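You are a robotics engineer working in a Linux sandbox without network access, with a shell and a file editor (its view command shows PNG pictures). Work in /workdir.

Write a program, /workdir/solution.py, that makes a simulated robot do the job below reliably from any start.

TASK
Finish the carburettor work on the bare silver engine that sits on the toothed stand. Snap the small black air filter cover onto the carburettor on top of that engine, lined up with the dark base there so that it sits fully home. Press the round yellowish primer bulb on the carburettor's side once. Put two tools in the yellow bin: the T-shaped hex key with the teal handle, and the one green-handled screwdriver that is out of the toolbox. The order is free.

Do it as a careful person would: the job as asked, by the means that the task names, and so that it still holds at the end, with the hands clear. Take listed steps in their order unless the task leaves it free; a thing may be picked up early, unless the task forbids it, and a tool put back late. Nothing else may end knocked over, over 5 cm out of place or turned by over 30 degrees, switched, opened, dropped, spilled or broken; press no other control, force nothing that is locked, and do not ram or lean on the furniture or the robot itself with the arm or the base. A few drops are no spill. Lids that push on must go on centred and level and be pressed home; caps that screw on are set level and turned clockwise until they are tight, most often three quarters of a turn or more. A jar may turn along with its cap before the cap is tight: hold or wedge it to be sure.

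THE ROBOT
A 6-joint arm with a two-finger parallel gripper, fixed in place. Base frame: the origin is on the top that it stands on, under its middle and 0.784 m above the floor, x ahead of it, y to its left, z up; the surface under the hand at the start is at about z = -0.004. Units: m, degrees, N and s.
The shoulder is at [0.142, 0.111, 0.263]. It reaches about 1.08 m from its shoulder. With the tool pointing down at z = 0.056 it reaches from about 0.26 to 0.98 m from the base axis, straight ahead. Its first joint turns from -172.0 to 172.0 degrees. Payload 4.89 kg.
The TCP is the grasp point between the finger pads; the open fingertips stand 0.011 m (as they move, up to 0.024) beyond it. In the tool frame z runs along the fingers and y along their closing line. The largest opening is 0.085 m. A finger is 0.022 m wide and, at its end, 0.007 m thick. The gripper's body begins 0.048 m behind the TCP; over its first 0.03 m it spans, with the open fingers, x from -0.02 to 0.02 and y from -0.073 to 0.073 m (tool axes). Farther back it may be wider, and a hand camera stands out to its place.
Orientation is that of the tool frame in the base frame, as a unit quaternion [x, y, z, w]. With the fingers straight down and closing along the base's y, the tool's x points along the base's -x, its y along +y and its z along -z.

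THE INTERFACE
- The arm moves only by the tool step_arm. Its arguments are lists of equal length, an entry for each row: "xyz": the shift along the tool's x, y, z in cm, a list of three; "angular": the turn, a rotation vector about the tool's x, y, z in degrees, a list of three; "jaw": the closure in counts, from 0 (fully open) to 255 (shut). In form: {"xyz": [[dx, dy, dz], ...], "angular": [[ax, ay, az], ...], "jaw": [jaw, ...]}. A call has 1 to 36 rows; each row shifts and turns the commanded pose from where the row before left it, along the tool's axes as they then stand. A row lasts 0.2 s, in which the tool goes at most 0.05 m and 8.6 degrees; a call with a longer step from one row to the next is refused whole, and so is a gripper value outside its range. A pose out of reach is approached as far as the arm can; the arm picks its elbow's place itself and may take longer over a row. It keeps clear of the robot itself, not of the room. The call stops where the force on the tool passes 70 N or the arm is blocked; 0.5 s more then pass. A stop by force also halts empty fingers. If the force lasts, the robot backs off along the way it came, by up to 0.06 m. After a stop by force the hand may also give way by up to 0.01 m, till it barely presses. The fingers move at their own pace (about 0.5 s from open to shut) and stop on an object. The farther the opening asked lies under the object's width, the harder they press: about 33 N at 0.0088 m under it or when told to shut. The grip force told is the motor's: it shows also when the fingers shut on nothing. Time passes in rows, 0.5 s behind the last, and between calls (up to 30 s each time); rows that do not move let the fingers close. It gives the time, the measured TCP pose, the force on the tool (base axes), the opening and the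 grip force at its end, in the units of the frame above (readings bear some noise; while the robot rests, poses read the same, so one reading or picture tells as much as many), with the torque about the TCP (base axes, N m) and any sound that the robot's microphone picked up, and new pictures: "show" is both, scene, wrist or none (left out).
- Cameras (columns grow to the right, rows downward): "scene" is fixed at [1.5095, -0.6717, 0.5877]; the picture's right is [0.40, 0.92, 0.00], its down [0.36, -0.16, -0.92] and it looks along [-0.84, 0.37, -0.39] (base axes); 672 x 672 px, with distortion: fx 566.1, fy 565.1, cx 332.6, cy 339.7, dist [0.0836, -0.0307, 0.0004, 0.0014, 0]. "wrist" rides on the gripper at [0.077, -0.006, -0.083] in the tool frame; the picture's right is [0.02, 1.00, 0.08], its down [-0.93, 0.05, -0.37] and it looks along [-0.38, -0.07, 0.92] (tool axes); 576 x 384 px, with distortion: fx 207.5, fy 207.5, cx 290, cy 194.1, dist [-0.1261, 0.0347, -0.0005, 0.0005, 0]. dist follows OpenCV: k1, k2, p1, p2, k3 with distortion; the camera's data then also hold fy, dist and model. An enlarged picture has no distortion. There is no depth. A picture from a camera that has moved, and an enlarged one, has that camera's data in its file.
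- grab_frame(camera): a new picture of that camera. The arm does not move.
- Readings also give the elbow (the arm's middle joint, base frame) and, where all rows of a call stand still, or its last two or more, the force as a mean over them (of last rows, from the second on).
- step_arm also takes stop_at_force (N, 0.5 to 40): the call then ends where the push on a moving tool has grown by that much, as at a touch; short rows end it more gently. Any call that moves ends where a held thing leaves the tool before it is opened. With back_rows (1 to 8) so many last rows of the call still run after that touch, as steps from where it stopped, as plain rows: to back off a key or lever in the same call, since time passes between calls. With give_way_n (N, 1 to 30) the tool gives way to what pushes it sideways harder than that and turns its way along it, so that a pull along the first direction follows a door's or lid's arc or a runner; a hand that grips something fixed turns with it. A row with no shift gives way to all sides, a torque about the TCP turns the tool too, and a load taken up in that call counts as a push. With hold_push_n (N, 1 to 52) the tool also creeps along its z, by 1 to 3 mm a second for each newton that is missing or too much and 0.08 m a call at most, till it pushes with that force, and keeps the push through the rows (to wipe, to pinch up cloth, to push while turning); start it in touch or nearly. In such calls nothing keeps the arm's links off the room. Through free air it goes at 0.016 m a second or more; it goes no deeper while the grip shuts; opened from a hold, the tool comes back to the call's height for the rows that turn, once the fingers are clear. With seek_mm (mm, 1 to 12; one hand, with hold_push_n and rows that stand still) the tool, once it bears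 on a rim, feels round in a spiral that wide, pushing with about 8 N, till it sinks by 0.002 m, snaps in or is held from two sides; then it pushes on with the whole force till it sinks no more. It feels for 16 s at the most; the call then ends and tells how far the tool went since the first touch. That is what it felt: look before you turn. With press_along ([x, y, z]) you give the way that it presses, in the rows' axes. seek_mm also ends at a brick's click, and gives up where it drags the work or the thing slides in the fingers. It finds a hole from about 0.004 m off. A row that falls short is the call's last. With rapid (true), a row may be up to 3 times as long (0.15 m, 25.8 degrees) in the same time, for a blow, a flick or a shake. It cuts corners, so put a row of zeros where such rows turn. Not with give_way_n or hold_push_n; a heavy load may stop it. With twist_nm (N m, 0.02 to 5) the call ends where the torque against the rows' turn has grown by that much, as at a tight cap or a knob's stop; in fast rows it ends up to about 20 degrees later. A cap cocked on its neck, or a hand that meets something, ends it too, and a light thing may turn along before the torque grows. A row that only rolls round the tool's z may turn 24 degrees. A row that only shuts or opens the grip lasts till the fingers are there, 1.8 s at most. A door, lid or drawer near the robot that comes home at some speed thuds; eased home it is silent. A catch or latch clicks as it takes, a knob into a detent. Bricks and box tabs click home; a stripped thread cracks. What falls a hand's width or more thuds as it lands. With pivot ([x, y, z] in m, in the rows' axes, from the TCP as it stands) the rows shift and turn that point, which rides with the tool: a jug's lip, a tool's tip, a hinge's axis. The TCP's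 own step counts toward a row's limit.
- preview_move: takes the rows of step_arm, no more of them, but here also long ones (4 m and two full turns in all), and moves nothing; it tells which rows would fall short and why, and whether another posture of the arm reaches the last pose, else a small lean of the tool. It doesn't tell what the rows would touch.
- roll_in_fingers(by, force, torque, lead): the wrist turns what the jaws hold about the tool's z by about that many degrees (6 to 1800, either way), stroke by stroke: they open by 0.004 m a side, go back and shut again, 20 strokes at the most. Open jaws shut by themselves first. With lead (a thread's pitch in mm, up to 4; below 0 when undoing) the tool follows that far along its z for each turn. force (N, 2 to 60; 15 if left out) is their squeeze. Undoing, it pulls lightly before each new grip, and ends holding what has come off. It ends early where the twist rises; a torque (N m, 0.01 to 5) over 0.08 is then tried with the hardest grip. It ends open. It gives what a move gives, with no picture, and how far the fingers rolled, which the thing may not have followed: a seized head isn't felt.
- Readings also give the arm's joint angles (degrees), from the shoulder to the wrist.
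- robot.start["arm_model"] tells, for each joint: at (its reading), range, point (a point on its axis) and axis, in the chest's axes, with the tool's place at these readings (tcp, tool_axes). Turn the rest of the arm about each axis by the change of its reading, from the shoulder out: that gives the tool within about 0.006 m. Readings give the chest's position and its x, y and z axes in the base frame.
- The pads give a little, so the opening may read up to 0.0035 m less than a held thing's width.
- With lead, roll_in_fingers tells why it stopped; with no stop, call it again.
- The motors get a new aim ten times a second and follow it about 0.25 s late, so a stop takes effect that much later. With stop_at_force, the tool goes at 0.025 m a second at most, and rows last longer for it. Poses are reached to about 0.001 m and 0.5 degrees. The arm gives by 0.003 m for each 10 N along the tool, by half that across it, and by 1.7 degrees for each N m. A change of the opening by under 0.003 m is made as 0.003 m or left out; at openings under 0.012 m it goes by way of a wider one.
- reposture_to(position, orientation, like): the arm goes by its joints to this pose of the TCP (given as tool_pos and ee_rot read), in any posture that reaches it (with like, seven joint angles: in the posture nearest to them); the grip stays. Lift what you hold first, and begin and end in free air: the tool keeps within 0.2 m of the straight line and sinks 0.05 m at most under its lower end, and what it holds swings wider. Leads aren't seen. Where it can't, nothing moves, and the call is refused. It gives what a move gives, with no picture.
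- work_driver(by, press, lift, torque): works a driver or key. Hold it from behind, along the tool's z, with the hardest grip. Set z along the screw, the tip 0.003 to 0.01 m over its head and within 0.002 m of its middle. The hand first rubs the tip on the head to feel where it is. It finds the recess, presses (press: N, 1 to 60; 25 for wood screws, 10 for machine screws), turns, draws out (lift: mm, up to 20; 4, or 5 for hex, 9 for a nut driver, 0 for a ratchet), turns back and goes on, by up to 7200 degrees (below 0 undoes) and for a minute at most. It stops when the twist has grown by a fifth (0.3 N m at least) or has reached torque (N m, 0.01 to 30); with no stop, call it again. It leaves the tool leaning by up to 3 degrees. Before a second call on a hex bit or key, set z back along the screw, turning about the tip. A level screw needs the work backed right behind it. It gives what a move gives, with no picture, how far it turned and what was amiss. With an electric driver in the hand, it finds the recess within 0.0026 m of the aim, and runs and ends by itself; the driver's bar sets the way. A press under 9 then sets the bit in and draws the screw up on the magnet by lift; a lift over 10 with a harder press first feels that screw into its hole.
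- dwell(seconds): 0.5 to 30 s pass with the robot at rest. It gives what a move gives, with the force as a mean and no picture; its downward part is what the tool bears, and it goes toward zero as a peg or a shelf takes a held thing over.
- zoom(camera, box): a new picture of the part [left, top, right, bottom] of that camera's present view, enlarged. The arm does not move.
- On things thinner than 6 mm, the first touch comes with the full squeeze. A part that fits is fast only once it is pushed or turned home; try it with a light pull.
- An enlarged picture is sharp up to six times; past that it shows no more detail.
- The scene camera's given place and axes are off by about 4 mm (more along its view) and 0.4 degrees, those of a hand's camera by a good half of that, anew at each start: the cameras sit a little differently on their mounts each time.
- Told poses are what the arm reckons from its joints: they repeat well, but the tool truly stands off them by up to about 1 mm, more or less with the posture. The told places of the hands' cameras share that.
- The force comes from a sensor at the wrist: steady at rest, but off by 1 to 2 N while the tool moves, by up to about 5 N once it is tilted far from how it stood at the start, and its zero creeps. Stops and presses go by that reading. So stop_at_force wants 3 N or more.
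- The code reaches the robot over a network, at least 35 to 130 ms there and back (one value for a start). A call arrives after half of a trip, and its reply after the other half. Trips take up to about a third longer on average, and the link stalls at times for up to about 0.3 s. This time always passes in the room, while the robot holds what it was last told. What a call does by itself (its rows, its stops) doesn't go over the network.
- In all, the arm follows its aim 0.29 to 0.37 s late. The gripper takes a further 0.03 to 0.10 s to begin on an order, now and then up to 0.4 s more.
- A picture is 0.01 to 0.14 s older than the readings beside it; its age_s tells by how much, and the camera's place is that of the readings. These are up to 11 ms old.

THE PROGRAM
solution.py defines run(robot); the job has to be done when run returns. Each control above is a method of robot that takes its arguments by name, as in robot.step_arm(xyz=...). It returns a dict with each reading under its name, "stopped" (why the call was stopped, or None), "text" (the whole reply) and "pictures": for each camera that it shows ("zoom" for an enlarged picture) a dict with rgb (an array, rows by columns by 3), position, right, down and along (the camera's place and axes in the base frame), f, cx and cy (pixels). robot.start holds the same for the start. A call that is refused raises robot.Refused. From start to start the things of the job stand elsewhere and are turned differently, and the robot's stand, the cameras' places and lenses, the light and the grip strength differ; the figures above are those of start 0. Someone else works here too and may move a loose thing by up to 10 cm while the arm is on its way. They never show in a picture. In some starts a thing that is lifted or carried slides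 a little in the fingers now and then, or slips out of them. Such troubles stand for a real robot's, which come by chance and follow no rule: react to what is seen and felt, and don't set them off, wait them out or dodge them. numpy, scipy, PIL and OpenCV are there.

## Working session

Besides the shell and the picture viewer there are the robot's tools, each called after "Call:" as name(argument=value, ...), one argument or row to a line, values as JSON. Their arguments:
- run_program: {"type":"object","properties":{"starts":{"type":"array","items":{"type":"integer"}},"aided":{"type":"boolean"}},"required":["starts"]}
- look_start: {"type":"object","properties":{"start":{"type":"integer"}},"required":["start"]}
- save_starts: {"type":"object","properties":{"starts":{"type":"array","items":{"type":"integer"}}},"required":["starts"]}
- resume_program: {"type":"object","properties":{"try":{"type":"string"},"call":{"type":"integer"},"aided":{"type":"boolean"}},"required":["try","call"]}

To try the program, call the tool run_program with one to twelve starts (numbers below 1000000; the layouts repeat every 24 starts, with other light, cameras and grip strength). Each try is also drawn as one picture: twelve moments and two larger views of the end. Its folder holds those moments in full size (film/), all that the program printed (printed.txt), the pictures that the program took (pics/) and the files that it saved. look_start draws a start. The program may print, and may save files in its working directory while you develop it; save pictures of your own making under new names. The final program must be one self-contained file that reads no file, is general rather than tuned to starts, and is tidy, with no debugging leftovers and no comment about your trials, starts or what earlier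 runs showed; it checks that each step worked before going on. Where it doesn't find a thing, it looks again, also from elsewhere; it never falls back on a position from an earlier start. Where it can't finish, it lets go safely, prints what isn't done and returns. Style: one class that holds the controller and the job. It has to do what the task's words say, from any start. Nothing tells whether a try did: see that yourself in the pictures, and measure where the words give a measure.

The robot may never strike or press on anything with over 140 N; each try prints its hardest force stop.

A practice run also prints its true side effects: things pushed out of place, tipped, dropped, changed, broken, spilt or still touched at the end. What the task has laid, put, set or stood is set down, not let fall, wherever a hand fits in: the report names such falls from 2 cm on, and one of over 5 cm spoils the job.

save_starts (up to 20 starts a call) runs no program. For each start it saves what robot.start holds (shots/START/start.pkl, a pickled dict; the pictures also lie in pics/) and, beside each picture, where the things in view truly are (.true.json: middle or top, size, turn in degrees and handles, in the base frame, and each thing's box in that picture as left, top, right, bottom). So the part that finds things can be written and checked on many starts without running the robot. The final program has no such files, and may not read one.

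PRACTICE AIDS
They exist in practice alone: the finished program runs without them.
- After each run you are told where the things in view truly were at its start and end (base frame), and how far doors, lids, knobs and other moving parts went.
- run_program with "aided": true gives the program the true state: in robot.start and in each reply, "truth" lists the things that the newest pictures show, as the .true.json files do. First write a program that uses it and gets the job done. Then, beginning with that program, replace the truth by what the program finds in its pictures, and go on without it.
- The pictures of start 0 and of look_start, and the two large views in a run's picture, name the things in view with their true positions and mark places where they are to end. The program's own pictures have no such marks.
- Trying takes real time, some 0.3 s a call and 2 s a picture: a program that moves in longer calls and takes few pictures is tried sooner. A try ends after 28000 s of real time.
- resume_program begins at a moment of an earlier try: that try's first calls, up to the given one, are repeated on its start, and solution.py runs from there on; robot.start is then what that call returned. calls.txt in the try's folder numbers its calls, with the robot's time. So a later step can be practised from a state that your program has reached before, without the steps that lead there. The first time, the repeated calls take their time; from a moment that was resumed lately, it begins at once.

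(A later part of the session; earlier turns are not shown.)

View /workdir/v/a.png

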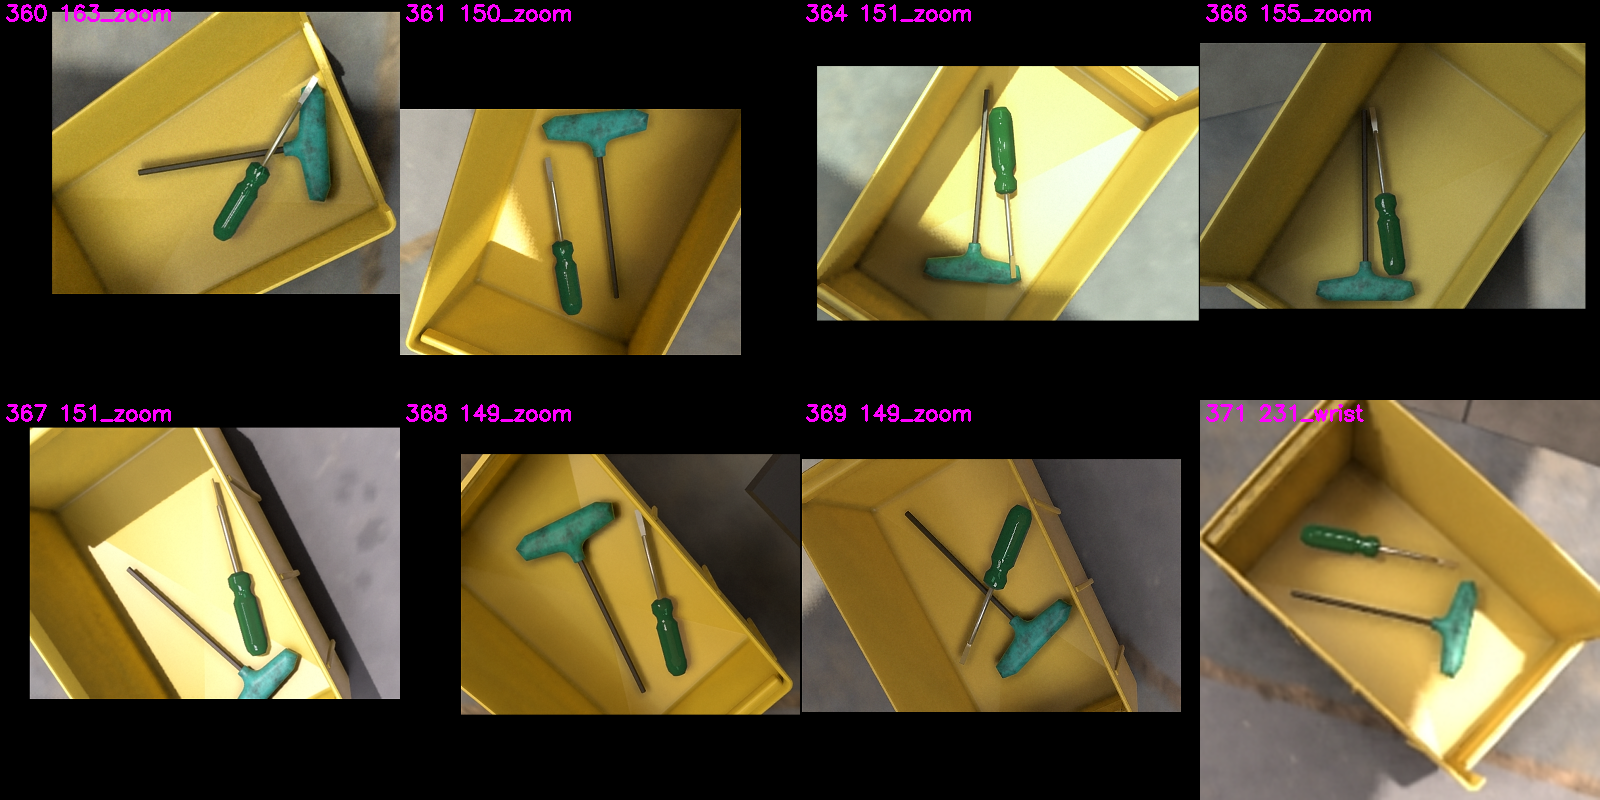

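```bash
cd /workdir && sed -n 860,1270p solution.py
```

```text
        if kind is BIN:
            points = BIN.walls * MM * self.bin_size / BIN.size
            x, y = self.bin_size[:2] / 2 + 0.01
            space = block(np.linspace(-x, x, 16), np.linspace(-y, y, 16), np.arange(0, 0.2, 0.02))
            for name in self.in_bin():
                old, tool = self.poses[BIN.name], self.poses[name]
                move = np.r_[pose[:3], pose[3] - old[3]]
                self.poses[name] = np.r_[placed(tool[:3] - old[:3], move), tool[3] + move[3]]
                self.known[name] = placed(self.known[name] - old[:3], move)
        elif kind is BASE:
            points = ENGINE
            space = np.vstack([ENGINE, block(range(-60, 101, 20), range(-60, 61, 20), range(-30, 71, 20)) * MM])
        else:
            ways = unit(block((-1, 0, 1), (-1, 0, 1), (0.01, 1)))
            space = points = MM * np.vstack(kind.balls[:, None, :3] + kind.balls[:, None, 3:] * ways)
        self.poses[kind.name], self.known[kind.name] = pose, placed(points, pose)
        self.explained = np.vstack([self.explained, placed(space, pose)])
        self.map_obstacles()

    def lose(self, name):
        """Forget where a thing was; it is to be sought under the hand first."""
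        self.known.pop(name, None)
        self.poses[name] = np.r_[self.true_pos[:2], self.table, 0]
        self.news[name], self.stations = len(self.views), list(STATIONS)

    def map_obstacles(self, without=None):
        """Obstacles are the things whose shape is known, and the scanned points where none of them has been.

        What is over the robot's stand is the robot.
        """
        room = self.room[(apart(self.room, self.shoulder) > 0.27) | (self.room[:, 2] < self.table + 0.14)]
        room = room[cKDTree(self.explained).query(room, distance_upper_bound=0.018)[0] > 0.018]
        room = room[cKDTree(room).query(room, [self.speck], distance_upper_bound=0.04)[0][:, 0] < 0.04]
        moved = without or self.held and self.held.kind
        skipped = [moved and moved.name] + (self.in_bin() if moved is BIN else [])
        self.tree = cKDTree(np.vstack([room, *(self.known[name] for name in self.known if name not in skipped)]))

    def thin_map(self):
        """When the map leaves no way, take somewhat larger clusters for wrong matches too, for the present step."""
        self.speck = min(2 * self.speck, 40)
        self.map_obstacles()

    def in_bin(self):
        """The names of the tools that lie in the bin."""
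        return [name for name in (KEY.name, DRIVER.name) if name in self.known and self.over_bin(self.poses[name])]

    def over_bin(self, spot):
        """Whether a spot is within the bin's walls, as seen from above."""
        if BIN.name not in self.known:
            return False
        pose = self.poses[BIN.name]
        return (abs((spot[:3] - pose[:3]) @ about_z(pose[3])) < self.bin_size / 2)[:2].all()

    def ground(self, spot, radius):
        """Heights over the bench of the scanned points round a spot."""
        return np.hstack([[], *(scan.points[apart(scan.points, spot) < radius, 2] - self.table for scan in self.scans)])

    def on_bare_bench(self, spot):
        """Whether a thing of the job may lie at a spot: on bare bench, in the bin or on the engine, not in a heap."""
        heights = self.ground(spot, 0.08)
        bare = len(heights) < 20 or np.mean(abs(heights) < 0.014) > 0.35 * np.mean(heights < 0.1)
        return self.over_bin(spot) or spot[2] > self.table + 0.1 or bare and apart(spot, self.shoulder) > 0.22

    def on_bench(self, points, sure):
        """Which points are within the outline of the scanned bench and of some places that surely are on it."""
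        level = np.vstack([scan.points[abs(scan.points[:, 2] - self.table) < 0.015] for scan in self.scans])
        return Delaunay(np.vstack([thinned(level * FLAT, 0.04, 15), sure])[:, :2]).find_simplex(points[..., :2]) >= 0

    def open_spots(self):
        """Poses on the bench in easy reach, headed away from the robot, and how near each is to clutter or an edge."""
        radius, bearing = block(np.arange(0.45, 0.8, 0.04), self.bearing + np.arange(-0.7, 0.71, 0.1)).T
        spots = self.shoulder * FLAT + radius[:, None] * about_z(bearing)[..., 0] + self.table * UP
        flat = [np.mean(np.r_[abs(self.ground(spot, 0.09)) < 0.012, np.zeros(20)]) for spot in spots]
        inland = self.on_bench(spots[:, None] + 0.2 * about_z(np.arange(0, 6.2, 0.4))[..., 0], self.shoulder).mean(1)
        return np.c_[spots, bearing], 2 - inland - flat

    # ------------------------------------------------------------ finding

    def sightings(self, kind):
        """Places where the pictures so far suggest that a thing is, the likeliest first."""
        last = self.poses.get(kind.name)
        if last is not None:
            yield last
        views = self.views[self.news.get(kind.name, 0):]
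        if kind is BASE:
            heights = (self.room[:, 2] - self.table) * (apart(self.room, self.shoulder) > 0.3)
            tall, tops = self.room[heights > 0.2], self.room[(heights > 0.26) & (heights < 0.33)]
            for top in tops[np.argsort(-cKDTree(tall).query_ball_point(tops, 0.09, return_length=True))]:
                yield np.median(tops[apart(tops, top) < 0.08], axis=0)
        elif kind is COVER:
            around = np.r_[(self.poses.get(BASE.name, self.pos) if last is None else last)[:2], self.table]
            steep = [view for view in views if view.axes[2, 2] < -0.6]
            for reach, count in ((0.3, 1), (0.7, 2), (0.7, 8)) if steep else ():
                yield from filter(self.on_bare_bench, search_edges(steep, kind.plan, around, reach, 0.0025)[:count])
                yield from self.blind_spots(steep, around)[:count]
        else:
            seen = [(misfit, spot) for view in views for misfit, spot in patches(view, kind, self.table)
                    if apart(spot, self.shoulder) < 1.35]
            merits = [sum(1 - misfit for misfit, other in seen if apart(other, spot) < 0.4 * kind.patch[0]) - own
                      - (0 if last is None else 5 * apart(spot, last)) for own, spot in seen]
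            spots = [seen[index][1] for index in np.argsort(merits)[::-1]]
            yield from spots if kind is BIN else filter(self.on_bare_bench, spots)

    def blind_spots(self, views, around):
        """Places on the bench round a spot that none of the views shows well, the farthest first."""
        spots = around + 0.2 * about_z(np.radians(range(0, 360, 45)))[..., 0]
        blind = self.gap(spots[:, None] + 0.1 * UP, 0.02) > 0
        for view in views:
            framed = sample(view.open, project(view, spots)[None], cv2.INTER_NEAREST)[0] > 0
            clear = self.gap(np.linspace(spots, view.pos, 20, axis=1)[:, 4:], 0.02) > 0
            blind &= ~(framed & clear & (apart(spots, view.pos) < 0.25) & (view.pos[2] < self.table + 0.5))
        return sorted(spots[blind], key=lambda spot: -apart(spot, self.shoulder))

    def locate(self, kind, spot, reach):
        """A thing's pose near a spot from one close-up, or None if it is not there."""
        if kind is BASE:
            return self.locate_base(spot, reach)
        view = self.close_up(spot, reach + (0.045 if kind is COVER else 0.07))
        near, self.upturned = reach < 0.05, False
        guesses = [spot] if kind.name in self.known and near else []
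        guesses += search_edges([view], kind.plan if kind is COVER else kind.marks, spot[:3], reach, 0.0014)[:3]
        if kind is COVER and spot[2] > self.table + 0.1:  # on the engine it may lie askew, and other edges crowd in
            fits = [fit_lying(view, COVER, guess, [1.2, 0.6]) for guess in guesses]
            pose, merit = max(fits, key=lambda fit: fit[1], default=(None, 0))
            return pose if merit > 0.6 else None
        for guess in guesses:
            if kind is COVER:
                pose, merit = fit_lying(view, COVER, guess, [1.2, 0.6])
                upturned, rim = fit_lying(view, UPTURNED_COVER, guess, [2.5, 1.2, 0.6])
                self.upturned = rim > max(merit + (0.3 if near else 0.09), 1)
                if self.upturned or merit > 0.78:
                    return upturned if self.upturned else pose
            else:
                pose, merit = fit_lying(view, kind, guess, [2.5, 1.4, 0.7])
                handle = sample(view.rgb, project(view, placed(kind.handle * MM, pose))[None])
                colour = GREEN_OR_TEAL if self.over_bin(pose) else kind.colour
                if merit > 0.6 and coloured(handle, colour).mean() > 0.35:
                    return pose
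        return None

    def locate_base(self, spot, reach):
        """The pose of the carburettor's bare base near a spot, height included, or None."""
        view = self.close_up(spot, 0.05 + reach / 2)
        for guess in search_edges([view], BASE.marks, spot[:3], reach, 0.001)[:1]:
            pose, merit = fit_base(view, guess)
            if merit > 0.85:
                self.base_view = view
                return pose
        return None

    def locate_bin(self, views, spot):
        """The bin's pose from views that show it whole, or None; its size is measured the first time."""
        for _, guess in sorted(patches(views[0], BIN, self.table), key=lambda patch: apart(patch[1], spot))[:1]:
            new = self.bin_size is None
            size, give = (BIN.size, 0.05) if new else (self.bin_size, 0.002)
            pose, size, merit = fit_bin(views, np.vstack([self.room, self.scans[-1].points]), guess, size, give)
            if merit > 0.92:
                self.bin_size = size if new else self.bin_size
                return pose
        return None

    def find(self, kind):
        """Look for a thing until a close look confirms it."""
        tried = []
        distance, height = (0.43, 0.04) if kind is BIN else (0.24, 0) if kind is BASE else (0.3, 0)
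        reach = 0.06 if kind is BASE else 0.24 if kind is BIN else 0.085
        around = heading(self.poses[kind.name][:3] - self.shoulder) if kind.name in self.poses else self.bearing
        for count in range(14):
            if count == 1 and kind.name in self.known:  # it may have been moved, so the older pictures are of no use
                self.news[kind.name], self.stations = len(self.views) - 1, list(STATIONS)
            if count % 3 == 2:
                self.views.append(make_view(self.robot.grab_frame(camera="scene")["pictures"]["scene"]))
                self.survey(around, 1.7)
            for spot in self.sightings(kind):
                if sum(apart(spot, old) < reach / 2 for old in tried) <= count // 5:
                    break
            else:
                self.survey(around, 1.7)
                continue
            tried.append(spot)
            if self.look_at(spot[:3] + height * UP, distance, None if count < 5 else 2.0 * count):
                pair = self.scan()
                pose = self.locate_bin(pair, spot) if kind is BIN else self.locate(kind, spot, reach)
                if pose is not None and (kind in (BIN, BASE) or self.on_bare_bench(pose)):
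                    self.note(kind, pose)
                    return pose
        raise LookupError(f"the {kind.name} is nowhere to be seen")

    def calibrate(self):
        """Find how the hand's camera really sits from the carburettor's base, seen from several sides."""
        pose = self.find(BASE)
        corners = block((-0.03, 0.03), (-0.03, 0.03), [0])
        shots = [(self.base_view, project(self.base_view, placed(corners, pose)))]
        for twist in (-1.8, 0, 1.8):
            if self.look_at(pose, 0.15, heading(self.shoulder - pose[:3]) + twist):
                seen = self.locate(BASE, pose, 0.02)
                if seen is not None:
                    shots.append((self.base_view, project(self.base_view, placed(corners, seen))))

        def misses(v):
            off = [(project(remounted(view, v[4:]), placed(corners, v[:4])) - pixels)
                   * np.linalg.norm(view.pos - pose[:3]) / view.f for view, pixels in shots]
            return np.r_[np.ravel(off) / 0.0003, v[4:] / [0.002, 0.002, 0.003, 0.004, 0.004, 0.004]]

        best = least_squares(misses, np.r_[pose, self.mount], loss="soft_l1", f_scale=2, x_scale=MM).x
        self.mount = best[4:]
        self.note(BASE, best[:4])

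    def feel_bench(self):
        """Touch the bench at a free spot: that gives its height, and how far along the hand the camera sits."""
        spots, rough = self.open_spots()
        spots, rot = spots[:, :3], hand_axes(spots[:, 3] + np.pi)
        for kind in (KEY, DRIVER):
            rough += 0.03 / (0.01 + apart(spots, next(self.sightings(kind), self.shoulder)))
        for best in self.rank(spots + 0.025 * UP, rot, 3 * rough, self.body(0.085), 0.15 * UP, 0.04, 0.02)[0]:
            seen = self.poses[BASE.name][2] - BASE.height
            self.travel(spots[best] + 0.1 * UP, rot[best])
            self.opening = 0
            self.slide(spots[best] * FLAT + (seen + tip_reach(0) + 0.012) * UP, settle=3)
            if self.press_on(-UP, 3, 0.024, 2 * MM):
                self.table = self.true_pos[2] - tip_reach(0)
                self.mount[:3] += (seen - self.table) * self.eye_axes[2]
                self.note(BASE, self.poses[BASE.name] + (self.table - seen) * np.r_[UP, 0])
            self.slide(self.pos + 0.1 * UP, step=0.04, settle=0)

    # ------------------------------------------------------------ handling

    def holds(self, kind, pose, count, goal=None, lean=np.eye(3)):
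        """Ways to grip a thing at a pose that also reach a goal, the best first.

        A hold's pos and rot are the pose's frame in that of the tool. If the thing leans, the hand leans with it.
        """
        goal = pose if goal is None else goal
        if kind is BIN:
            x, y, z = self.bin_size / MM * [0.5, 0.5, 1] - [3, 3, 0]
            grips = [(side * x, share * y, 90, 4, 0.6 * abs(share), z - 26)
                     for side, share in block((-1, 1), np.linspace(-0.7, 0.7, 5))]
            grips += [(share * x, -y, 0, 4, 0.3, 0.56 * z - 25) for share in (-0.4, 0, 0.4)]
            balls = np.c_[BIN.walls[::7] * self.bin_size / BIN.size, np.full(len(BIN.walls[::7]), 8)]
        else:
            grips, balls = [(*grip, 1 if kind is COVER else 2) for grip in kind.grips], kind.balls
        flip, pitch, roll = np.radians(block((0, 180), range(-60, 61, 6), range(-kind.cant, kind.cant + 1, 8))).T
        slant = abs(np.sin(roll))
        self.map_obstacles(without=None if kind is BIN else kind)
        found = []
        for x, y, way, width, cost, height in grips:
            width, rot = width * MM, hand_axes(np.radians(way) + flip, pitch, roll)
            opening = width + (0.03 if kind is BIN else 0.014 if kind is COVER else 0.018)
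            pad = block(np.linspace(-11, 11, 9), [0], np.linspace(-20, 0, 9)) * MM + tip_reach(width) * UP
            pad = pad @ rot.swapaxes(1, 2)
            touching = pad[..., 2:] < pad[..., 2:].min(1, keepdims=True) + 0.01
            pos = [x * MM, y * MM, 0] - (pad * touching).sum(1) / touching.sum(1)
            pos[:, 2] = height * MM - pad[..., 2].min(1) + slant * (width + SNUG) / 2
            rise = np.outer(slant * (opening - width - SNUG) / 2, UP)
            body = self.hand_balls(opening)
            bulky = body[body[:, 3] > 0.0075]
            aloft = ((pos + rise)[:, 2:] + rot[:, 2] @ bulky[:, :3].T - bulky[:, 3]).min(1) > 0.005
            arrives = self.in_range(self.joints(placed(pos, goal) + HOVER * UP, about_z(goal[3]) @ rot))
            fit = np.flatnonzero(aloft & arrives)
            pos, rot = pos @ lean.T, lean @ rot
            costs = cost + 1.2 * abs(pitch) + 3 * abs(roll)
            best, totals = self.rank(placed(pos + rise, pose)[fit], about_z(pose[3]) @ rot[fit], costs[fit], body,
                                     HOVER * UP, least=-0.002, count=count)
            for i, total in zip(fit[best], totals):
                fork = 0.003 + 0.023 * slant[i] if kind is BIN and slant[i] else 0  # shut fingers would tip the bin
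                found.append(SimpleNamespace(kind=kind, pos=-pos[i] @ rot[i], rot=rot[i].T, balls=balls * MM,
                                             width=width, opening=opening, closing=fork, rise=rise[i], cost=total))
        self.map_obstacles(without=kind)
        return sorted(found, key=lambda hold: hold.cost)[:count]

    def touches(self, kind, pose, count, point):
        """Like holds, but with only the edge of the shut fingertips at a point of the thing's frame (mm)."""
        yaw, pitch = np.radians(block(range(0, 360, 10), range(6, 61, 6))).T
        rot = hand_axes(yaw, pitch)
        pos = np.multiply(point, MM) - rot @ [-0.011, 0, tip_reach(0)]
        self.map_obstacles(without=kind)
        best = self.rank(placed(pos, pose), about_z(pose[3]) @ rot, pitch, self.hand_balls(0), HOVER * UP, count=count)
        return [SimpleNamespace(kind=kind, pos=-pos[i] @ rot[i], rot=rot[i].T, balls=kind.balls * MM, opening=0,
                                cost=total) for i, total in zip(*best)]

    @staticmethod
    def hand_for(hold, pose):
        """The tool's position and axes that bring a held thing to a pose."""
        rot = about_z(pose[..., 3]) @ hold.rot.T
        return pose[..., :3] - rot @ hold.pos, rot

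    def last_look(self, kind):
        """Make sure that a thing has not been moved. Light may fool this look, so a place found twice stands."""
        pose = self.poses[kind.name]
        seen = self.check_bin() if kind is BIN else self.locate(kind, pose, 0.02)
        if seen is not None and apart(seen, pose) < 0.01 and np.cos(seen[3] - pose[3]) > 0.98:
            self.note(kind, seen)
        elif apart(pose, self.doubted) > 0.005:
            self.doubted = pose
            self.find(kind)
            raise RuntimeError(f"the {kind.name} seems to have been moved")
        return self.poses[kind.name]

    def poise(self, hold):
        """Bring the hand just over a thing, ready for a hold."""
        pos, rot = self.hand_for(hold, self.poses[hold.kind.name])
        self.map_obstacles()
        if self.clearance(self.joints(pos + HOVER * UP, rot)[None], self.body())[0] < 0.005:
            self.set_jaw(hold.opening)
        self.travel(pos + HOVER * UP, rot)

    def take(self, hold):
        """Go down to a thing from just over it, and grip it."""
        kind = hold.kind
        pose = self.poses[kind.name]
        pos, rot = self.hand_for(hold, pose)
        self.opening = hold.opening
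        self.slide(pos + HOVER * UP, rot, settle=2)
        if self.slide(pos + hold.rise, step=0.005, stop_at_force=6) and self.true_pos[2] > pos[2] + 0.005:
            self.barred.append(self.joints(pos, rot))
            raise RuntimeError(f"the fingers met something over the {kind.name}")
        self.set_jaw(hold.width + SNUG + hold.closing)
        self.trim(pos, rot)
        self.set_jaw(hold.closing)
        self.rest()
        if not max(0.3 * hold.width, hold.width - 0.008) < self.width < hold.width + hold.closing + 0.01:
            self.set_jaw(hold.opening)
            raise RuntimeError(f"the fingers missed the {kind.name}")
        self.held, hold.gripped = hold, self.width
        if pose[2] < self.table + 0.1:
            self.sources[kind.name] = pose
        self.map_obstacles()

    def has_slid(self):
        """Whether the held thing has slid toward the fingertips."""
        return self.width < self.held.gripped - MM

    def lift(self, height):
        """Rise by up to so much, as far as the arm reaches."""
        heights = np.linspace(0.005, height, 12)
        reached = self.joints(self.pos + heights[:, None] * UP, np.stack([self.rot] * len(heights)))[:, 2] > 0.2
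        self.slide(self.pos + heights[reached].max(initial=0.005) * UP, settle=0)

    def put_down(self, pos, slack=0.012):
        """Lower the held thing to about pos until it is borne, and open the fingers."""
        hold = self.held
        if not self.slide(pos + 0.006 * UP, step=0.005, settle=2, stop_at_force=7) or self.true_pos[2] < pos[2] + slack:
            self.press_on(-UP, 5, self.true_pos[2] - pos[2] + 0.008)
        if self.true_pos[2] > pos[2] + slack:
            self.barred.append(self.joints(pos, self.rot))
            raise RuntimeError(f"the {hold.kind.name} met something on its way down")
        resting = pos if self.true_pos[2] < pos[2] + 0.012 else self.true_pos
        self.release((resting + self.rot @ hold.pos)[2])

    def release(self, height):
        """Open the fingers round a thing that has come to rest at a height."""
        hold, self.held = self.held, None
        pos, rot = self.true_pos + self.true_rot @ hold.pos, self.true_rot @ hold.rot
        self.note(hold.kind, np.r_[pos[:2], height, heading(rot[:, 0])])
        self.slide(self.pos * FLAT + (self.true_pos[2] + 0.5 * MM) * UP, settle=0)
        self.set_jaw(hold.opening if hold.kind is BIN else self.width + RELEASE)

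    def berth(self, hold):
        """The best tool pose for setting a held tool on the bin's floor, as position, axes and cost; or None."""
        yaw, tip, roll = block(np.radians(range(0, 360, 10)), (0, -0.12, 0.12, -0.24, 0.24), (0, -0.15, 0.15)).T
        rot = about_z(yaw) @ turn(np.c_[roll, tip, 0 * tip]) @ hold.rot.T
        balls = self.body(hold.width + RELEASE, hold)
        centres, radii = balls[:, :3] @ rot.swapaxes(1, 2), balls[:, 3:]
        height = BIN.floor - (centres - radii)[..., 2].min(1)
        fall = height + rot[:, 2] @ (hold.pos + hold.rot @ np.r_[hold.kind.grips[0][:2], 8] * MM) - 0.008 - BIN.floor
        under = (centres - radii)[..., 2:] + height[:, None, None] - 0.012
        inner = self.bin_size[:2] / 2 - 0.008
        low = np.where(under < self.bin_size[2] * np.array([1, 0.56]), radii - centres[..., :2], -1).max(1) - inner
        high = inner - np.where(under < self.bin_size[2], radii + centres[..., :2], -1).max(1)
        play = (high - low) / 2
        fitting = np.flatnonzero((fall < 0.015) & (play > 0).all(1))
        x, y, index = block(np.linspace(-1, 1, 5), np.linspace(-1, 1, 7), fitting).T
        index, pose = index.astype(int), self.poses[BIN.name]
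        pos = placed(np.c_[(low + play)[index] + np.c_[x, y] * np.maximum(play[index] - 0.006, 0), height[index]], pose)
        cramped = np.maximum(1 - play.min(1) / 0.008, 0)
        cost = (60 * fall + abs(roll) + abs(tip) + cramped)[index] + 0.1 * (x ** 2 + y ** 2)
        rot = about_z(pose[3]) @ rot[index]
        for best, total in zip(*self.rank(pos, rot, cost, balls, (self.bin_size[2] + 0.02) * UP, 0.01, -0.002)):
            return pos[best], rot[best], total
        return None

    def check_bin(self):
        """The bin's pose if its outline is still where it was, else None."""
        view, pose = self.picture(), self.poses[BIN.name]

        def place(points):
            return placed(points * self.bin_size / BIN.size, pose)

        outline = project(view, place(visible_edges(BIN, view, place).mean(1)))
        off = ndimage.map_coordinates(yellow_depth(view, pose), outline.T[::-1], order=1)
        return pose if np.sum(abs(off) < 0.009) >= 0.6 * len(off) else None

    def shifts(self, holds, goals, cost):
        """For each hold that allows it, the best way to slide a thing to one of some poses, with its cost."""
        for hold in holds:
            start = self.hand_for(hold, self.poses[hold.kind.name])[0]
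            pos, rot = self.hand_for(hold, goals)
            reached = np.flatnonzero(self.in_range(self.joints(pos + HOVER * UP, rot)))
            pos, rot, balls = pos[reached], rot[reached], self.body(hold.opening, hold)
            for best, total in zip(*self.rank(pos, rot, cost[reached], balls, start - pos, 0.015, -0.002)):
                yield total + hold.cost, hold, pos[best], rot[best]

    def plan_shift(self, kind, holds, goals, cost):
        """The cheapest way to slide a thing to one of some poses: a hold, and the tool's pose at the end."""
        self.map_obstacles(without=kind)
        if plans := list(islice(self.shifts(holds, goals, cost), 6)):
            return min(plans, key=lambda plan: plan[0])[1:]
        self.thin_map()
        raise RuntimeError(f"no way to slide the {kind.name}")

    def handy_places(self, kind):
```

```bash
cd /workdir && sed -n 1270,1680p solution.py
```

```text
    def handy_places(self, kind):
        """Poses for a thing on free bench nearby where an upright hand can work over it, with their costs."""
        pose = self.poses[kind.name]
        length, way = block(np.arange(0.04, 0.35, 0.02), np.radians(range(0, 360, 10))).T
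        moves = length[:, None] * about_z(way)[..., 0]
        covered = moves[:, None, :2] + self.known[kind.name][::9, :2]
        self.map_obstacles(without=kind)
        span = 0.05 if kind is BIN else 0.025
        pos = moves[:, None] + placed(block((-span, span), (-span, span), (0.05, 0.18)), pose)
        rot = hand_axes(heading(self.shoulder - pos).ravel()).reshape(*pos.shape, 3)
        free = np.minimum(self.clearance(self.joints(pos, rot), self.hand_balls(0.03)).min(1), 0.03)
        cost = 4 * length - 15 * free
        for name in set(self.known) - {kind.name, *self.in_bin()}:
            cost += 8 * np.maximum(0.09 - cKDTree(self.known[name][:, :2]).query(covered)[0].min(1), 0)
        good = (free > 0) & self.on_bench(covered, self.known[kind.name]).all(1)
        return (pose + np.c_[moves, 0 * way])[good], cost[good]

    def move_bin(self, goals, cost, goal=None):
        """Take the bin by a wall and slide it to the cheapest of some poses."""
        pose = self.poses[BIN.name]
        hold, pos, rot = self.plan_shift(BIN, self.holds(BIN, pose, 60, goal), goals, cost)
        if abs(unit(pos - self.hand_for(hold, pose)[0]) @ rot[:, 1]) < 0.7:  # a loose fork would run along the wall
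            hold.closing = max(hold.closing - 0.003, 0)
        self.poise(hold)
        self.last_look(BIN)
        self.take(hold)
        if self.bin_home is None:
            self.bin_home = pose
        self.slide(self.pos + 0.002 * UP, settle=0)
        self.slide(pos + 0.002 * UP, rot, step=0.012)
        self.slide(self.pos - 0.002 * UP)
        self.release(self.table)
        self.lift(HOVER)

    def drag(self, start, rot, move):
        """Draw a small thing along with the fingertips on its top, for as long as they stay on it."""
        self.travel(start + HOVER * UP, rot)
        stopped = self.slide(start + 0.005 * UP, step=0.005, settle=2, stop_at_force=6)
        if not stopped and self.press_on(-UP, 4, 0.032, MM):
            for piece in np.diff(along_line([start, start + move], 0.03), axis=0):
                if self.slide(self.pos + piece, step=0.008, settle=2) or not self.press_on(-UP, 3, 0.003, MM):
                    break

    def hook(self, kind, move):
        """Pull a small thing part of a way, from as far behind it as the fingers get. Tells whether they got there."""
        pose = self.poses[kind.name]
        way, move = unit(move) @ about_z(pose[3]), unit(move) * (min(np.linalg.norm(move), 0.08) + 0.025)
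        rear = np.max((kind.top - kind.balls[:, :3]) @ way + kind.balls[:, 3])
        for beyond, height in ((30, 4), (12, 8), (-4, 14)):
            holds = self.touches(kind, pose, 30, kind.top * FLAT - (rear + beyond) * way + height * UP)
            for _, _, end, rot in self.shifts(holds, pose + np.r_[move, 0][None], np.zeros(1)):
                start = end - move
                self.travel(start + HOVER * UP, rot)
                if not self.slide(start + 0.026 * UP, step=0.005, settle=2, stop_at_force=6):
                    self.press_on(-UP, 2, 0.025, 2 * MM)
                    self.slide(self.pos + move, step=0.005, stop_at_force=12)
                return True
        return False

    def draw_nearer(self, kind):
        """Slide a small thing to where it is easier to take."""
        pose = self.poses[kind.name]
        hold, end, rot = self.plan_shift(kind, self.touches(kind, pose, 30, kind.top), *self.handy_places(kind))
        start = self.hand_for(hold, pose)[0]
        self.set_jaw(0)
        if not (kind is COVER and self.hook(kind, end - start)):  # the cover's top is smooth
            self.drag(start, rot, end - start)
        self.lose(kind.name)
        self.lift(HOVER)

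    # ------------------------------------------------------------ the job

    def centre_on(self, spot):
        """Take a spot for the middle of the work, and scan what is still unseen round it."""
        self.bearing = heading(spot[:3] - self.shoulder)
        while self.survey(self.bearing, 0.6):
            pass

    def get_bearings(self):
        """Map the bench round the engine, and find the carburettor and the bench's height."""
        self.stations = list(STATIONS)
        while self.survey(self.bearing, 0.8):
            self.table += np.median([height for height in self.ground(self.pos, 0.4) if abs(height) < 0.03] or [0])
        self.centre_on(next(self.sightings(BASE), self.pos))
        self.calibrate()
        self.centre_on(self.poses[BASE.name])
        self.feel_bench()

    def best_hold(self, kind, pose, goal, limit=np.inf):
        """The cheapest hold for a thing at a pose and for its goal together; None if all cost over the limit."""
        best = None
        for hold in self.holds(kind, pose, 150):
            if hold.cost < limit - 0.1 and (end := goal(hold)) and hold.cost + end[2] < limit:
                best, limit = hold, hold.cost + end[2]
        self.map_obstacles()
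        return best

    def pick_up(self, kind, goal):
        """Take a thing with a hold that suits its goal; what lies too awkwardly for that is drawn nearer first."""
        for _ in range(5):
            if self.held:
                break
            hold = self.best_hold(kind, self.find(kind), goal)
            if hold and not self.upturned:
                self.poise(hold)
                self.last_look(kind)  # from so near it is plainer which way up the cover lies
            if self.upturned:
                self.turn_cover_over()
            elif hold:
                self.take(hold)
                self.lift(HOVER)
                if kind is COVER and self.has_slid():
                    self.let_go()  # its low sides leave little to hold
            else:
                self.draw_nearer(kind)
        end = self.held and goal(self.held)
        if not end:
            self.thin_map()
            raise RuntimeError(f"no way to bring the {kind.name} to its place")
        return end[:2]

    def fetch_bin(self, kind):
        """Draw the bin nearer if the hand cannot get down into it with a tool, however handy that lies."""
        if BIN.name not in self.known:
            self.find(BIN)
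        handy = np.r_[self.shoulder + [0.5, 0, 0.15], np.pi / 2]
        limit = 1.5 if self.bin_home is None and not self.in_bin() else 4
        if not self.held and not self.best_hold(kind, handy, self.berth, limit):
            for other in (KEY, DRIVER, COVER):
                if other.name not in self.known:
                    self.find(other)
            self.find(BIN)
            self.move_bin(*self.handy_places(BIN))
            self.find(BIN)

    def stow(self, kind):
        """Set a tool down in the bin."""
        self.fetch_bin(kind)
        pos, rot = self.pick_up(kind, self.berth)
        self.travel(pos + (self.bin_size[2] + 0.02) * UP, rot)
        before = self.last_look(BIN)
        self.put_down(pos)
        self.lift(self.bin_size[2] + 0.02)
        moved = apart(self.find(BIN), before) > 0.015
        if (seen := self.locate(kind, self.poses[kind.name], 0.03)) is not None:
            self.note(kind, seen)
        elif moved:
            self.find(kind)
        if not self.over_bin(self.poses[kind.name]):
            raise RuntimeError(f"the {kind.name} does not lie in the bin")

    def bin_astray(self):
        """Look whether the bin is away from where it stood."""
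        pose = self.find(BIN)
        return apart(pose, self.bin_home) > 0.03 or np.cos(pose[3] - self.bin_home[3]) < 0.95

    def put_bin_back(self):
        """If the bin was drawn nearer, slide it back."""
        if self.bin_home is not None and self.bin_astray():
            goals = self.bin_home + block((-0.012, 0, 0.012), (-0.012, 0, 0.012), [0], [0])
            self.move_bin(goals, 20 * apart(goals, self.bin_home), self.bin_home)
            if self.bin_astray():
                raise RuntimeError("the bin is not back in its place")
        self.bin_home = None

    def press_bulb(self):
        """Push the bulb in once with the side of the shut fingers."""
        base = self.poses[BASE.name]
        inward = -about_z(base[3])[:, 0]
        flip, lean = block((0, np.pi), np.radians(range(-40, 41, 4))).T
        rot = about_z(base[3]) @ hand_axes(flip, 0, lean)
        pos = placed(BULB_TIP, base) - 0.011 * inward - 0.016 * rot[..., 2]
        cost = abs(lean) + 0.02 * abs(self.joints(pos, rot)[:, 5] - self.joints(self.pos, self.rot)[5])
        cost += np.maximum(0.5 - self.joints(pos, rot)[:, 2], 0)
        for best in self.rank(pos - 0.008 * inward, rot, cost, self.body(0), 0.05 * UP)[0]:
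            pos, rot = pos[best], rot[best]
            self.set_jaw(0)
            self.travel(pos - 0.008 * inward + 0.05 * UP, rot)
            if self.slide(pos - 0.008 * inward, step=0.005, settle=3, stop_at_force=5):
                raise RuntimeError("the fingers met something beside the bulb")
            self.free_force, self.clicked = self.force, False
            self.slide(pos + (BULB_STROKE + 3.5 * MM) * inward, step=MM, settle=3)
            for _ in range(3):
                if not self.clicked:
                    self.slide(self.pos + MM * inward, settle=3)
            push = (self.free_force - self.force) @ inward
            self.slide(pos - 0.008 * inward, step=0.004, settle=0)
            self.lift(0.05)
            if self.clicked or push > 3:
                return
        self.thin_map()
        self.find(BASE)
        raise RuntimeError("the fingers did not get to the bulb")

    def seating(self, hold):
        """The tool pose that sets the held cover on its base, as position, axes and cost; or None."""
        pos, rot = self.hand_for(hold, self.poses[BASE.name] + SEAT)
        cost = np.maximum(0.5 - self.joints(pos, rot)[2:3], 0)
        for total in self.rank(pos[None] + 0.015 * UP, rot[None], cost, self.hand_balls(hold.opening), 0.025 * UP)[1]:
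            return pos, rot, total
        return None

    def push_home(self, most, lowest):
        """Push the cover down past its catch, with at most so much force and no farther than a height of the tool."""
        while (self.force - self.free_force)[2] < min(most, 18 if self.snapped else most) and self.true_pos[2] > lowest:
            if self.slide(self.pos - 2.5 * MM * UP, settle=2):
                break

    def turn_cover_over(self):
        """Bring the upturned cover to open bench, headed so that the hand can roll it there."""
        spots, rough = self.open_spots()
        for lean in ROLLING:
            rot = about_z(spots[:, 3]) @ lean
            q = self.joints(spots[:, :3] + 0.01 * UP - 0.018 * rot[..., 2], rot)
            rough -= 20 * self.clearance(q, self.hand_balls(0.075))
        place = spots[np.argmin(rough + apart(spots, self.poses[COVER.name]))]
        holds = self.holds(COVER, self.poses[COVER.name], 1, place)
        if not holds:
            self.draw_nearer(COVER)
            return
        self.poise(holds[0])
        self.last_look(COVER)
        self.take(holds[0])
        self.sources[COVER.name] = place
        self.lift(HOVER)
        self.let_go()
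        self.roll_cover(self.find(COVER))

    def roll_cover(self, pose):
        """Roll the cover over its wide end in two quarter turns. Should it be left on end, a last pass tips it flat."""
        def tips_at(height, lean, along=0.008):
            """The tool's pose with the middle of the fingertips at a height, somewhere along the cover."""
            return placed([0, along, height] - tip_reach(0.06) * lean[:, 2], pose), about_z(pose[3]) @ lean

        first, upright, last = ROLLING
        self.travel(*tips_at(HOVER, first))
        for before, after in ((0.016, 0.032), (0.032, 0.009)):
            if self.slide(*tips_at(before, first), step=0.005, settle=2, stop_at_force=8):
                break
            self.set_jaw(0)
            self.slide(*tips_at(0.05, first), settle=0)
            self.slide(*tips_at(0.05, last), settle=2)
            if self.width > 0.02:
                self.slide(*tips_at(after, last), step=0.003, settle=2, stop_at_force=4)
            if self.width <= 0.02:
                break
            self.set_jaw(0.075)
        self.lift(0.1)
        self.set_jaw(0.02)
        self.slide(*tips_at(0.11, upright, -0.05))
        for along in (-0.05, 0.06):
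            self.slide(*tips_at(0.06, upright, along), step=0.005, stop_at_force=5)
        self.lift(HOVER)

    def cover_on_base(self):
        """Whether the cover has been left on top of the engine, snapped on or not."""
        return not self.held and COVER.name in self.known and self.poses[COVER.name][2] > self.table + 0.1

    def rescue_cover(self):
        """If the cover lies askew on top of the engine, lay it back on the bench. Tells whether it lay there."""
        base = self.poses[BASE.name]
        view = self.close_up(base, 0.11)
        pose, lean, merit = fit_askew(view, COVER, search_edges([view], COVER.plan, base[:3], 0.07, 0.0014)[:3])
        if merit < 0.9:
            return False
        self.note(COVER, pose)
        for hold in self.holds(COVER, pose, 1, self.sources[COVER.name], lean):
            hold.opening = 0.085
            self.poise(hold)
            self.take(hold)
            hold.rot = hold.rot @ lean
            self.lift(HOVER)
            self.let_go()
            self.view_seat()  # the engine may have been nudged
            return True
        self.thin_map()
        raise RuntimeError("no way to grip the cover where it lies on the engine")

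    def view_seat(self):
        """Take a close look at the base, or at the cover if that lies on it."""
        base, covered = self.poses[BASE.name], self.cover_on_base()
        fallen = COVER.name in self.sources and COVER.name not in self.known
        if not self.look_at(base, 0.2 if covered or fallen else 0.15):
            raise RuntimeError("no clear way to look at the base")
        if not covered and (seen := self.locate(BASE, base, 0.02)) is not None:
            self.note(BASE, seen)
            if fallen:
                self.rescue_cover()
        elif self.held or COVER.name not in self.sources:
            self.find(BASE)
        elif (seen := self.locate(COVER, base + SEAT, 0.03)) is not None and apart(seen, base) < 0.012:
            self.note(COVER, seen)
        elif not self.rescue_cover():
            self.find(COVER if covered else BASE)

    def press_cover(self):
        """Press on the top of the cover with the shut fingertips."""
        pose = self.poses[COVER.name]
        for hold in self.touches(COVER, pose, 1, COVER.top):
            pos, rot = self.hand_for(hold, pose)
            self.map_obstacles()
            self.set_jaw(0)
            self.travel(pos + 0.03 * UP, rot)
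            self.slide(pos + 0.005 * UP, step=0.005, settle=2, stop_at_force=6)
            self.push_home(48, pos[2] - 0.012)
            self.lift(HOVER)

    def lift_cover(self):
        """If the cover lies on its base, take it just clear of that."""
        if self.cover_on_base():
            hold = self.best_hold(COVER, self.poses[COVER.name], self.seating)
            if not hold:
                self.thin_map()
                raise RuntimeError("no way to grip the cover on its base")
            self.poise(hold)
            self.last_look(COVER)
            self.take(hold)
            self.lift(0.008)

    def set_cover(self):
        """Set the cover on its base with as firm a push as the grip bears, and let go of it.

        If it has slid in the fingers it may have turned too, so it is left unsnapped for a look from above.
        """
        self.lift_cover()
        pos, rot = self.pick_up(COVER, self.seating)
        if apart(self.pos, pos) > 0.025 or self.rot[:, 0] @ rot[:, 0] < 0.95:
            self.travel(pos + 0.03 * UP, rot)
        most = 6 if self.has_slid() else min(27, 0.7 * self.reply["gripper_force"])
        self.trim(pos + 0.008 * UP, rot)
        self.push_home(most, pos[2] - 0.005)
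        if not self.snapped and (self.force - self.free_force)[2] < 2:
            raise RuntimeError("the base is not under the cover")
        self.release(self.poses[BASE.name][2])
        self.lift(HOVER)

    def fit_cover(self):
        """Snap the cover on. Off centre it only rests on the base's rim, without a sound, and is gripped anew."""
        pressed = False
        for _ in range(5):
            if self.snapped:
                return
            self.view_seat()
            off = self.poses[COVER.name] - self.poses[BASE.name] - SEAT if self.cover_on_base() else np.ones(4)
            pressed = not pressed and np.hypot(*off[:2]) < 0.003 and np.cos(off[3]) > np.cos(0.06)
            if pressed:
                self.press_cover()
            else:
                self.set_cover()
        if not self.snapped:
            self.view_seat()
            self.lift_cover()
            self.let_go()
            raise RuntimeError("the cover has not snapped on")

    def let_go(self):
        """Set a held thing back where it lay on the bench; if the way there is barred, on what is under it."""
        if hold := self.held:
            source = self.sources[hold.kind.name]
            pos, rot = self.hand_for(hold, source)
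            if back := self.route(pos + HOVER * UP, rot) is not None:
                self.travel(pos + HOVER * UP, rot)
            self.put_down(self.pos * FLAT + pos * UP, slack=np.inf)
            if back:
                self.note(hold.kind, source)
            self.lift(HOVER)

    def back_off(self):
        """Bring the hand clear of what is near it."""
        self.lift(0.03)
        if self.pos[2] < self.table + 0.4:
            self.slide(self.retreat(self.pos, self.rot))

    def attempt(self, step):
        """Do a step, with new tries after a mishap. Tells whether it got done."""
        self.cut_off, self.speck = [], SPECK
        for count in range(6):
            try:
                if count:
                    self.back_off()
                if count == 3:
                    self.let_go()
                step()
                return True
            except (RuntimeError, ValueError, cv2.error, self.robot.Refused) as mishap:
                print(f"Trying again: {mishap}.")
            except LookupError as missing:
                print(f"Giving up for now: {missing}.")
                break
        if step != self.let_go:
            self.attempt(self.let_go)
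        return False

    def run(self):
        """Do all steps, and those that failed again after the others."""
        steps = {"pressing the primer bulb": self.press_bulb,
                 "putting the hex key into the bin": lambda: self.stow(KEY),
                 "putting the screwdriver into the bin": lambda: self.stow(DRIVER),
                 "putting the bin back": self.put_bin_back,
                 "snapping the air filter cover on": self.fit_cover}
        ready = any(self.attempt(self.get_bearings) for _ in range(2))
        for _ in range(4 if ready else 0):
            steps["putting the bin back"] = self.put_bin_back  # any round may draw it nearer
            steps = {name: step for name, step in steps.items() if not self.attempt(step)}
        self.attempt(self.back_off)
        for name in steps:
            print(f"Not done: {name}.")


def run(robot):
    CarburettorJob(robot).run()
```

```bash
cd /workdir && ls runs/078_start361 runs/078_start361/film; ls runs/078_start361/pics | grep png | tail -70 | tr '\n' ' '; sed -n 148,345p runs/078_start361/calls.txt | cut -c1-150
```

```text
runs/078_start361:
calls.txt
film
film.png
pics
printed.txt
solution.py

runs/078_start361/film:
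00_0s.png
01_24s.png
02_50s.png
03_73s.png
04_105s.png
05_139s.png
06_229s.png
07_291s.png
08_362s.png
09_452s.png
10_558s.png
11_691s.png
031_wrist.png 033_wrist.png 034_zoom.png 037_zoom.png 040_zoom.png 042_zoom.png 069_wrist.png 071_wrist.png 074_wrist.png 076_wrist.png 077_zoom.png 080_zoom.png 095_wrist.png 110_wrist.png 112_wrist.png 113_zoom.png 116_wrist.png 118_wrist.png 119_zoom.png 122_zoom.png 134_wrist.png 147_wrist.png 149_wrist.png 150_zoom.png 152_zoom.png 154_wrist.png 156_wrist.png 157_zoom.png 160_zoom.png 176_zoom.png 177_zoom.png 180_wrist.png 182_wrist.png 183_zoom.png 185_zoom.png 208_wrist.png 210_wrist.png 211_zoom.png 236_wrist.png 238_wrist.png 239_zoom.png 241_zoom.png 256_zoom.png 257_zoom.png 259_wrist.png 261_wrist.png 262_zoom.png 265_zoom.png 286_wrist.png 288_wrist.png 289_zoom.png 291_zoom.png 306_zoom.png 307_zoom.png 309_wrist.png 311_wrist.png 312_zoom.png 315_zoom.png 329_zoom.png 330_zoom.png 333_wrist.png 335_wrist.png 336_zoom.png 338_zoom.png 353_zoom.png 354_zoom.png 356_wrist.png 358_wrist.png 359_zoom.png 361_zoom.png 148 318.6 s zoom
149 326.6 s step_arm
150 326.8 s grab_frame
151 328.1 s step_arm
152 328.2 s grab_frame
153 328.8 s zoom
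154 332.4 s step_arm
155 332.5 s zoom
156 334.3 s step_arm
157 338.2 s step_arm
158 339.4 s step_arm
159 341.0 s step_arm
160 342.6 s step_arm
161 344.1 s step_arm
162 345.9 s step_arm
163 347.1 s step_arm
164 349.4 s step_arm
165 357.5 s step_arm
166 360.9 s step_arm
167 362.3 s step_arm
168 363.6 s step_arm
169 365.0 s step_arm
170 366.4 s step_arm
171 367.4 s step_arm
172 368.5 s step_arm
173 370.1 s step_arm
174 372.4 s step_arm
175 373.6 s step_arm
176 373.7 s grab_frame
177 375.1 s step_arm
178 375.2 s grab_frame
179 375.8 s zoom
180 379.5 s step_arm
181 382.9 s step_arm
182 384.7 s step_arm
183 385.9 s step_arm
184 390.2 s step_arm
185 392.4 s step_arm
186 393.6 s step_arm
187 397.9 s step_arm
188 399.8 s step_arm
189 400.8 s step_arm
190 405.1 s step_arm
191 408.9 s step_arm
192 410.1 s step_arm
193 411.9 s step_arm
194 413.2 s step_arm
195 415.6 s step_arm
196 418.5 s step_arm
197 423.9 s step_arm
198 425.5 s step_arm
199 427.8 s step_arm
200 429.1 s step_arm
201 429.2 s grab_frame
202 430.6 s step_arm
203 430.7 s grab_frame
204 431.2 s zoom
205 438.2 s step_arm
206 438.4 s zoom
207 440.1 s step_arm
208 444.1 s step_arm
209 445.2 s step_arm
210 446.8 s step_arm
211 448.4 s step_arm
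212 449.9 s step_arm
213 451.8 s step_arm
214 452.9 s step_arm
215 454.5 s step_arm
216 455.6 s step_arm
217 458.2 s step_arm
218 462.2 s step_arm
219 463.8 s step_arm
220 463.9 s zoom
221 464.8 s zoom
222 473.8 s step_arm
223 473.9 s grab_frame
224 475.3 s step_arm
225 475.4 s grab_frame
226 475.9 s zoom
227 478.7 s step_arm
228 478.8 s zoom
229 480.6 s step_arm
230 484.5 s step_arm
231 485.7 s step_arm
232 487.3 s step_arm
233 489.3 s step_arm
234 490.5 s step_arm
235 492.7 s step_arm
236 494.6 s step_arm
237 498.3 s step_arm
238 499.7 s step_arm
239 501.1 s step_arm
240 502.4 s step_arm
241 503.8 s step_arm
242 505.2 s step_arm
243 506.2 s step_arm
244 507.3 s step_arm
245 508.9 s step_arm
246 511.2 s step_arm
247 512.4 s step_arm
248 512.5 s grab_frame
249 513.9 s step_arm
250 514.0 s grab_frame
251 514.5 s zoom
252 517.3 s step_arm
253 517.4 s zoom
254 519.2 s step_arm
255 523.1 s step_arm
256 524.3 s step_arm
257 525.9 s step_arm
258 527.4 s step_arm
259 529.0 s step_arm
260 530.8 s step_arm
261 532.2 s step_arm
262 533.8 s step_arm
263 538.4 s step_arm
264 539.5 s step_arm
265 542.8 s step_arm
266 544.3 s step_arm
267 544.4 s zoom
268 545.2 s zoom
269 552.9 s step_arm
270 553.0 s grab_frame
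271 554.4 s step_arm
272 554.5 s grab_frame
273 555.0 s zoom
274 558.0 s step_arm
275 558.1 s zoom
276 559.9 s step_arm
277 563.9 s step_arm
278 565.0 s step_arm
279 566.6 s step_arm
280 568.1 s step_arm
281 569.7 s step_arm
282 571.5 s step_arm
283 572.7 s step_arm
284 574.5 s step_arm
285 575.6 s step_arm
286 578.2 s step_arm
287 581.4 s step_arm
288 583.0 s step_arm
289 583.1 s zoom
290 583.9 s zoom
291 591.8 s step_arm
292 591.9 s grab_frame
293 593.2 s step_arm
294 593.3 s grab_frame
295 593.9 s zoom
296 601.1 s step_arm
297 601.2 s zoom
298 603.0 s step_arm
299 606.9 s step_arm
300 608.1 s step_arm
301 609.7 s step_arm
302 611.2 s step_arm
303 612.8 s step_arm
304 614.6 s step_arm
305 615.8 s step_arm
306 617.3 s step_arm
307 618.5 s step_arm
308 621.0 s step_arm
309 624.7 s step_arm
310 626.0 s step_arm
311 626.1 s zoom
312 627.0 s zoom
313 635.3 s step_arm
314 635.4 s grab_frame
315 636.8 s step_arm
316 636.9 s grab_frame
317 637.4 s zoom
318 643.9 s step_arm
319 644.0 s zoom
320 645.7 s step_arm
321 649.7 s step_arm
322 650.9 s step_arm
323 652.4 s step_arm
324 654.0 s step_arm
325 655.5 s step_arm
326 657.4 s step_arm
327 658.5 s step_arm
328 660.1 s step_arm
329 668.2 s step_arm
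330 669.7 s step_arm
331 671.7 s step_arm
332 673.3 s step_arm
333 674.8 s step_arm
334 676.2 s step_arm
335 677.6 s step_arm
336 678.9 s step_arm
337 680.3 s step_arm
338 681.7 s step_arm
339 683.0 s step_arm
340 684.4 s step_arm
341 685.8 s step_arm
342 686.8 s step_arm
343 687.9 s step_arm
344 689.5 s step_arm
345 690.7 s step_arm
```

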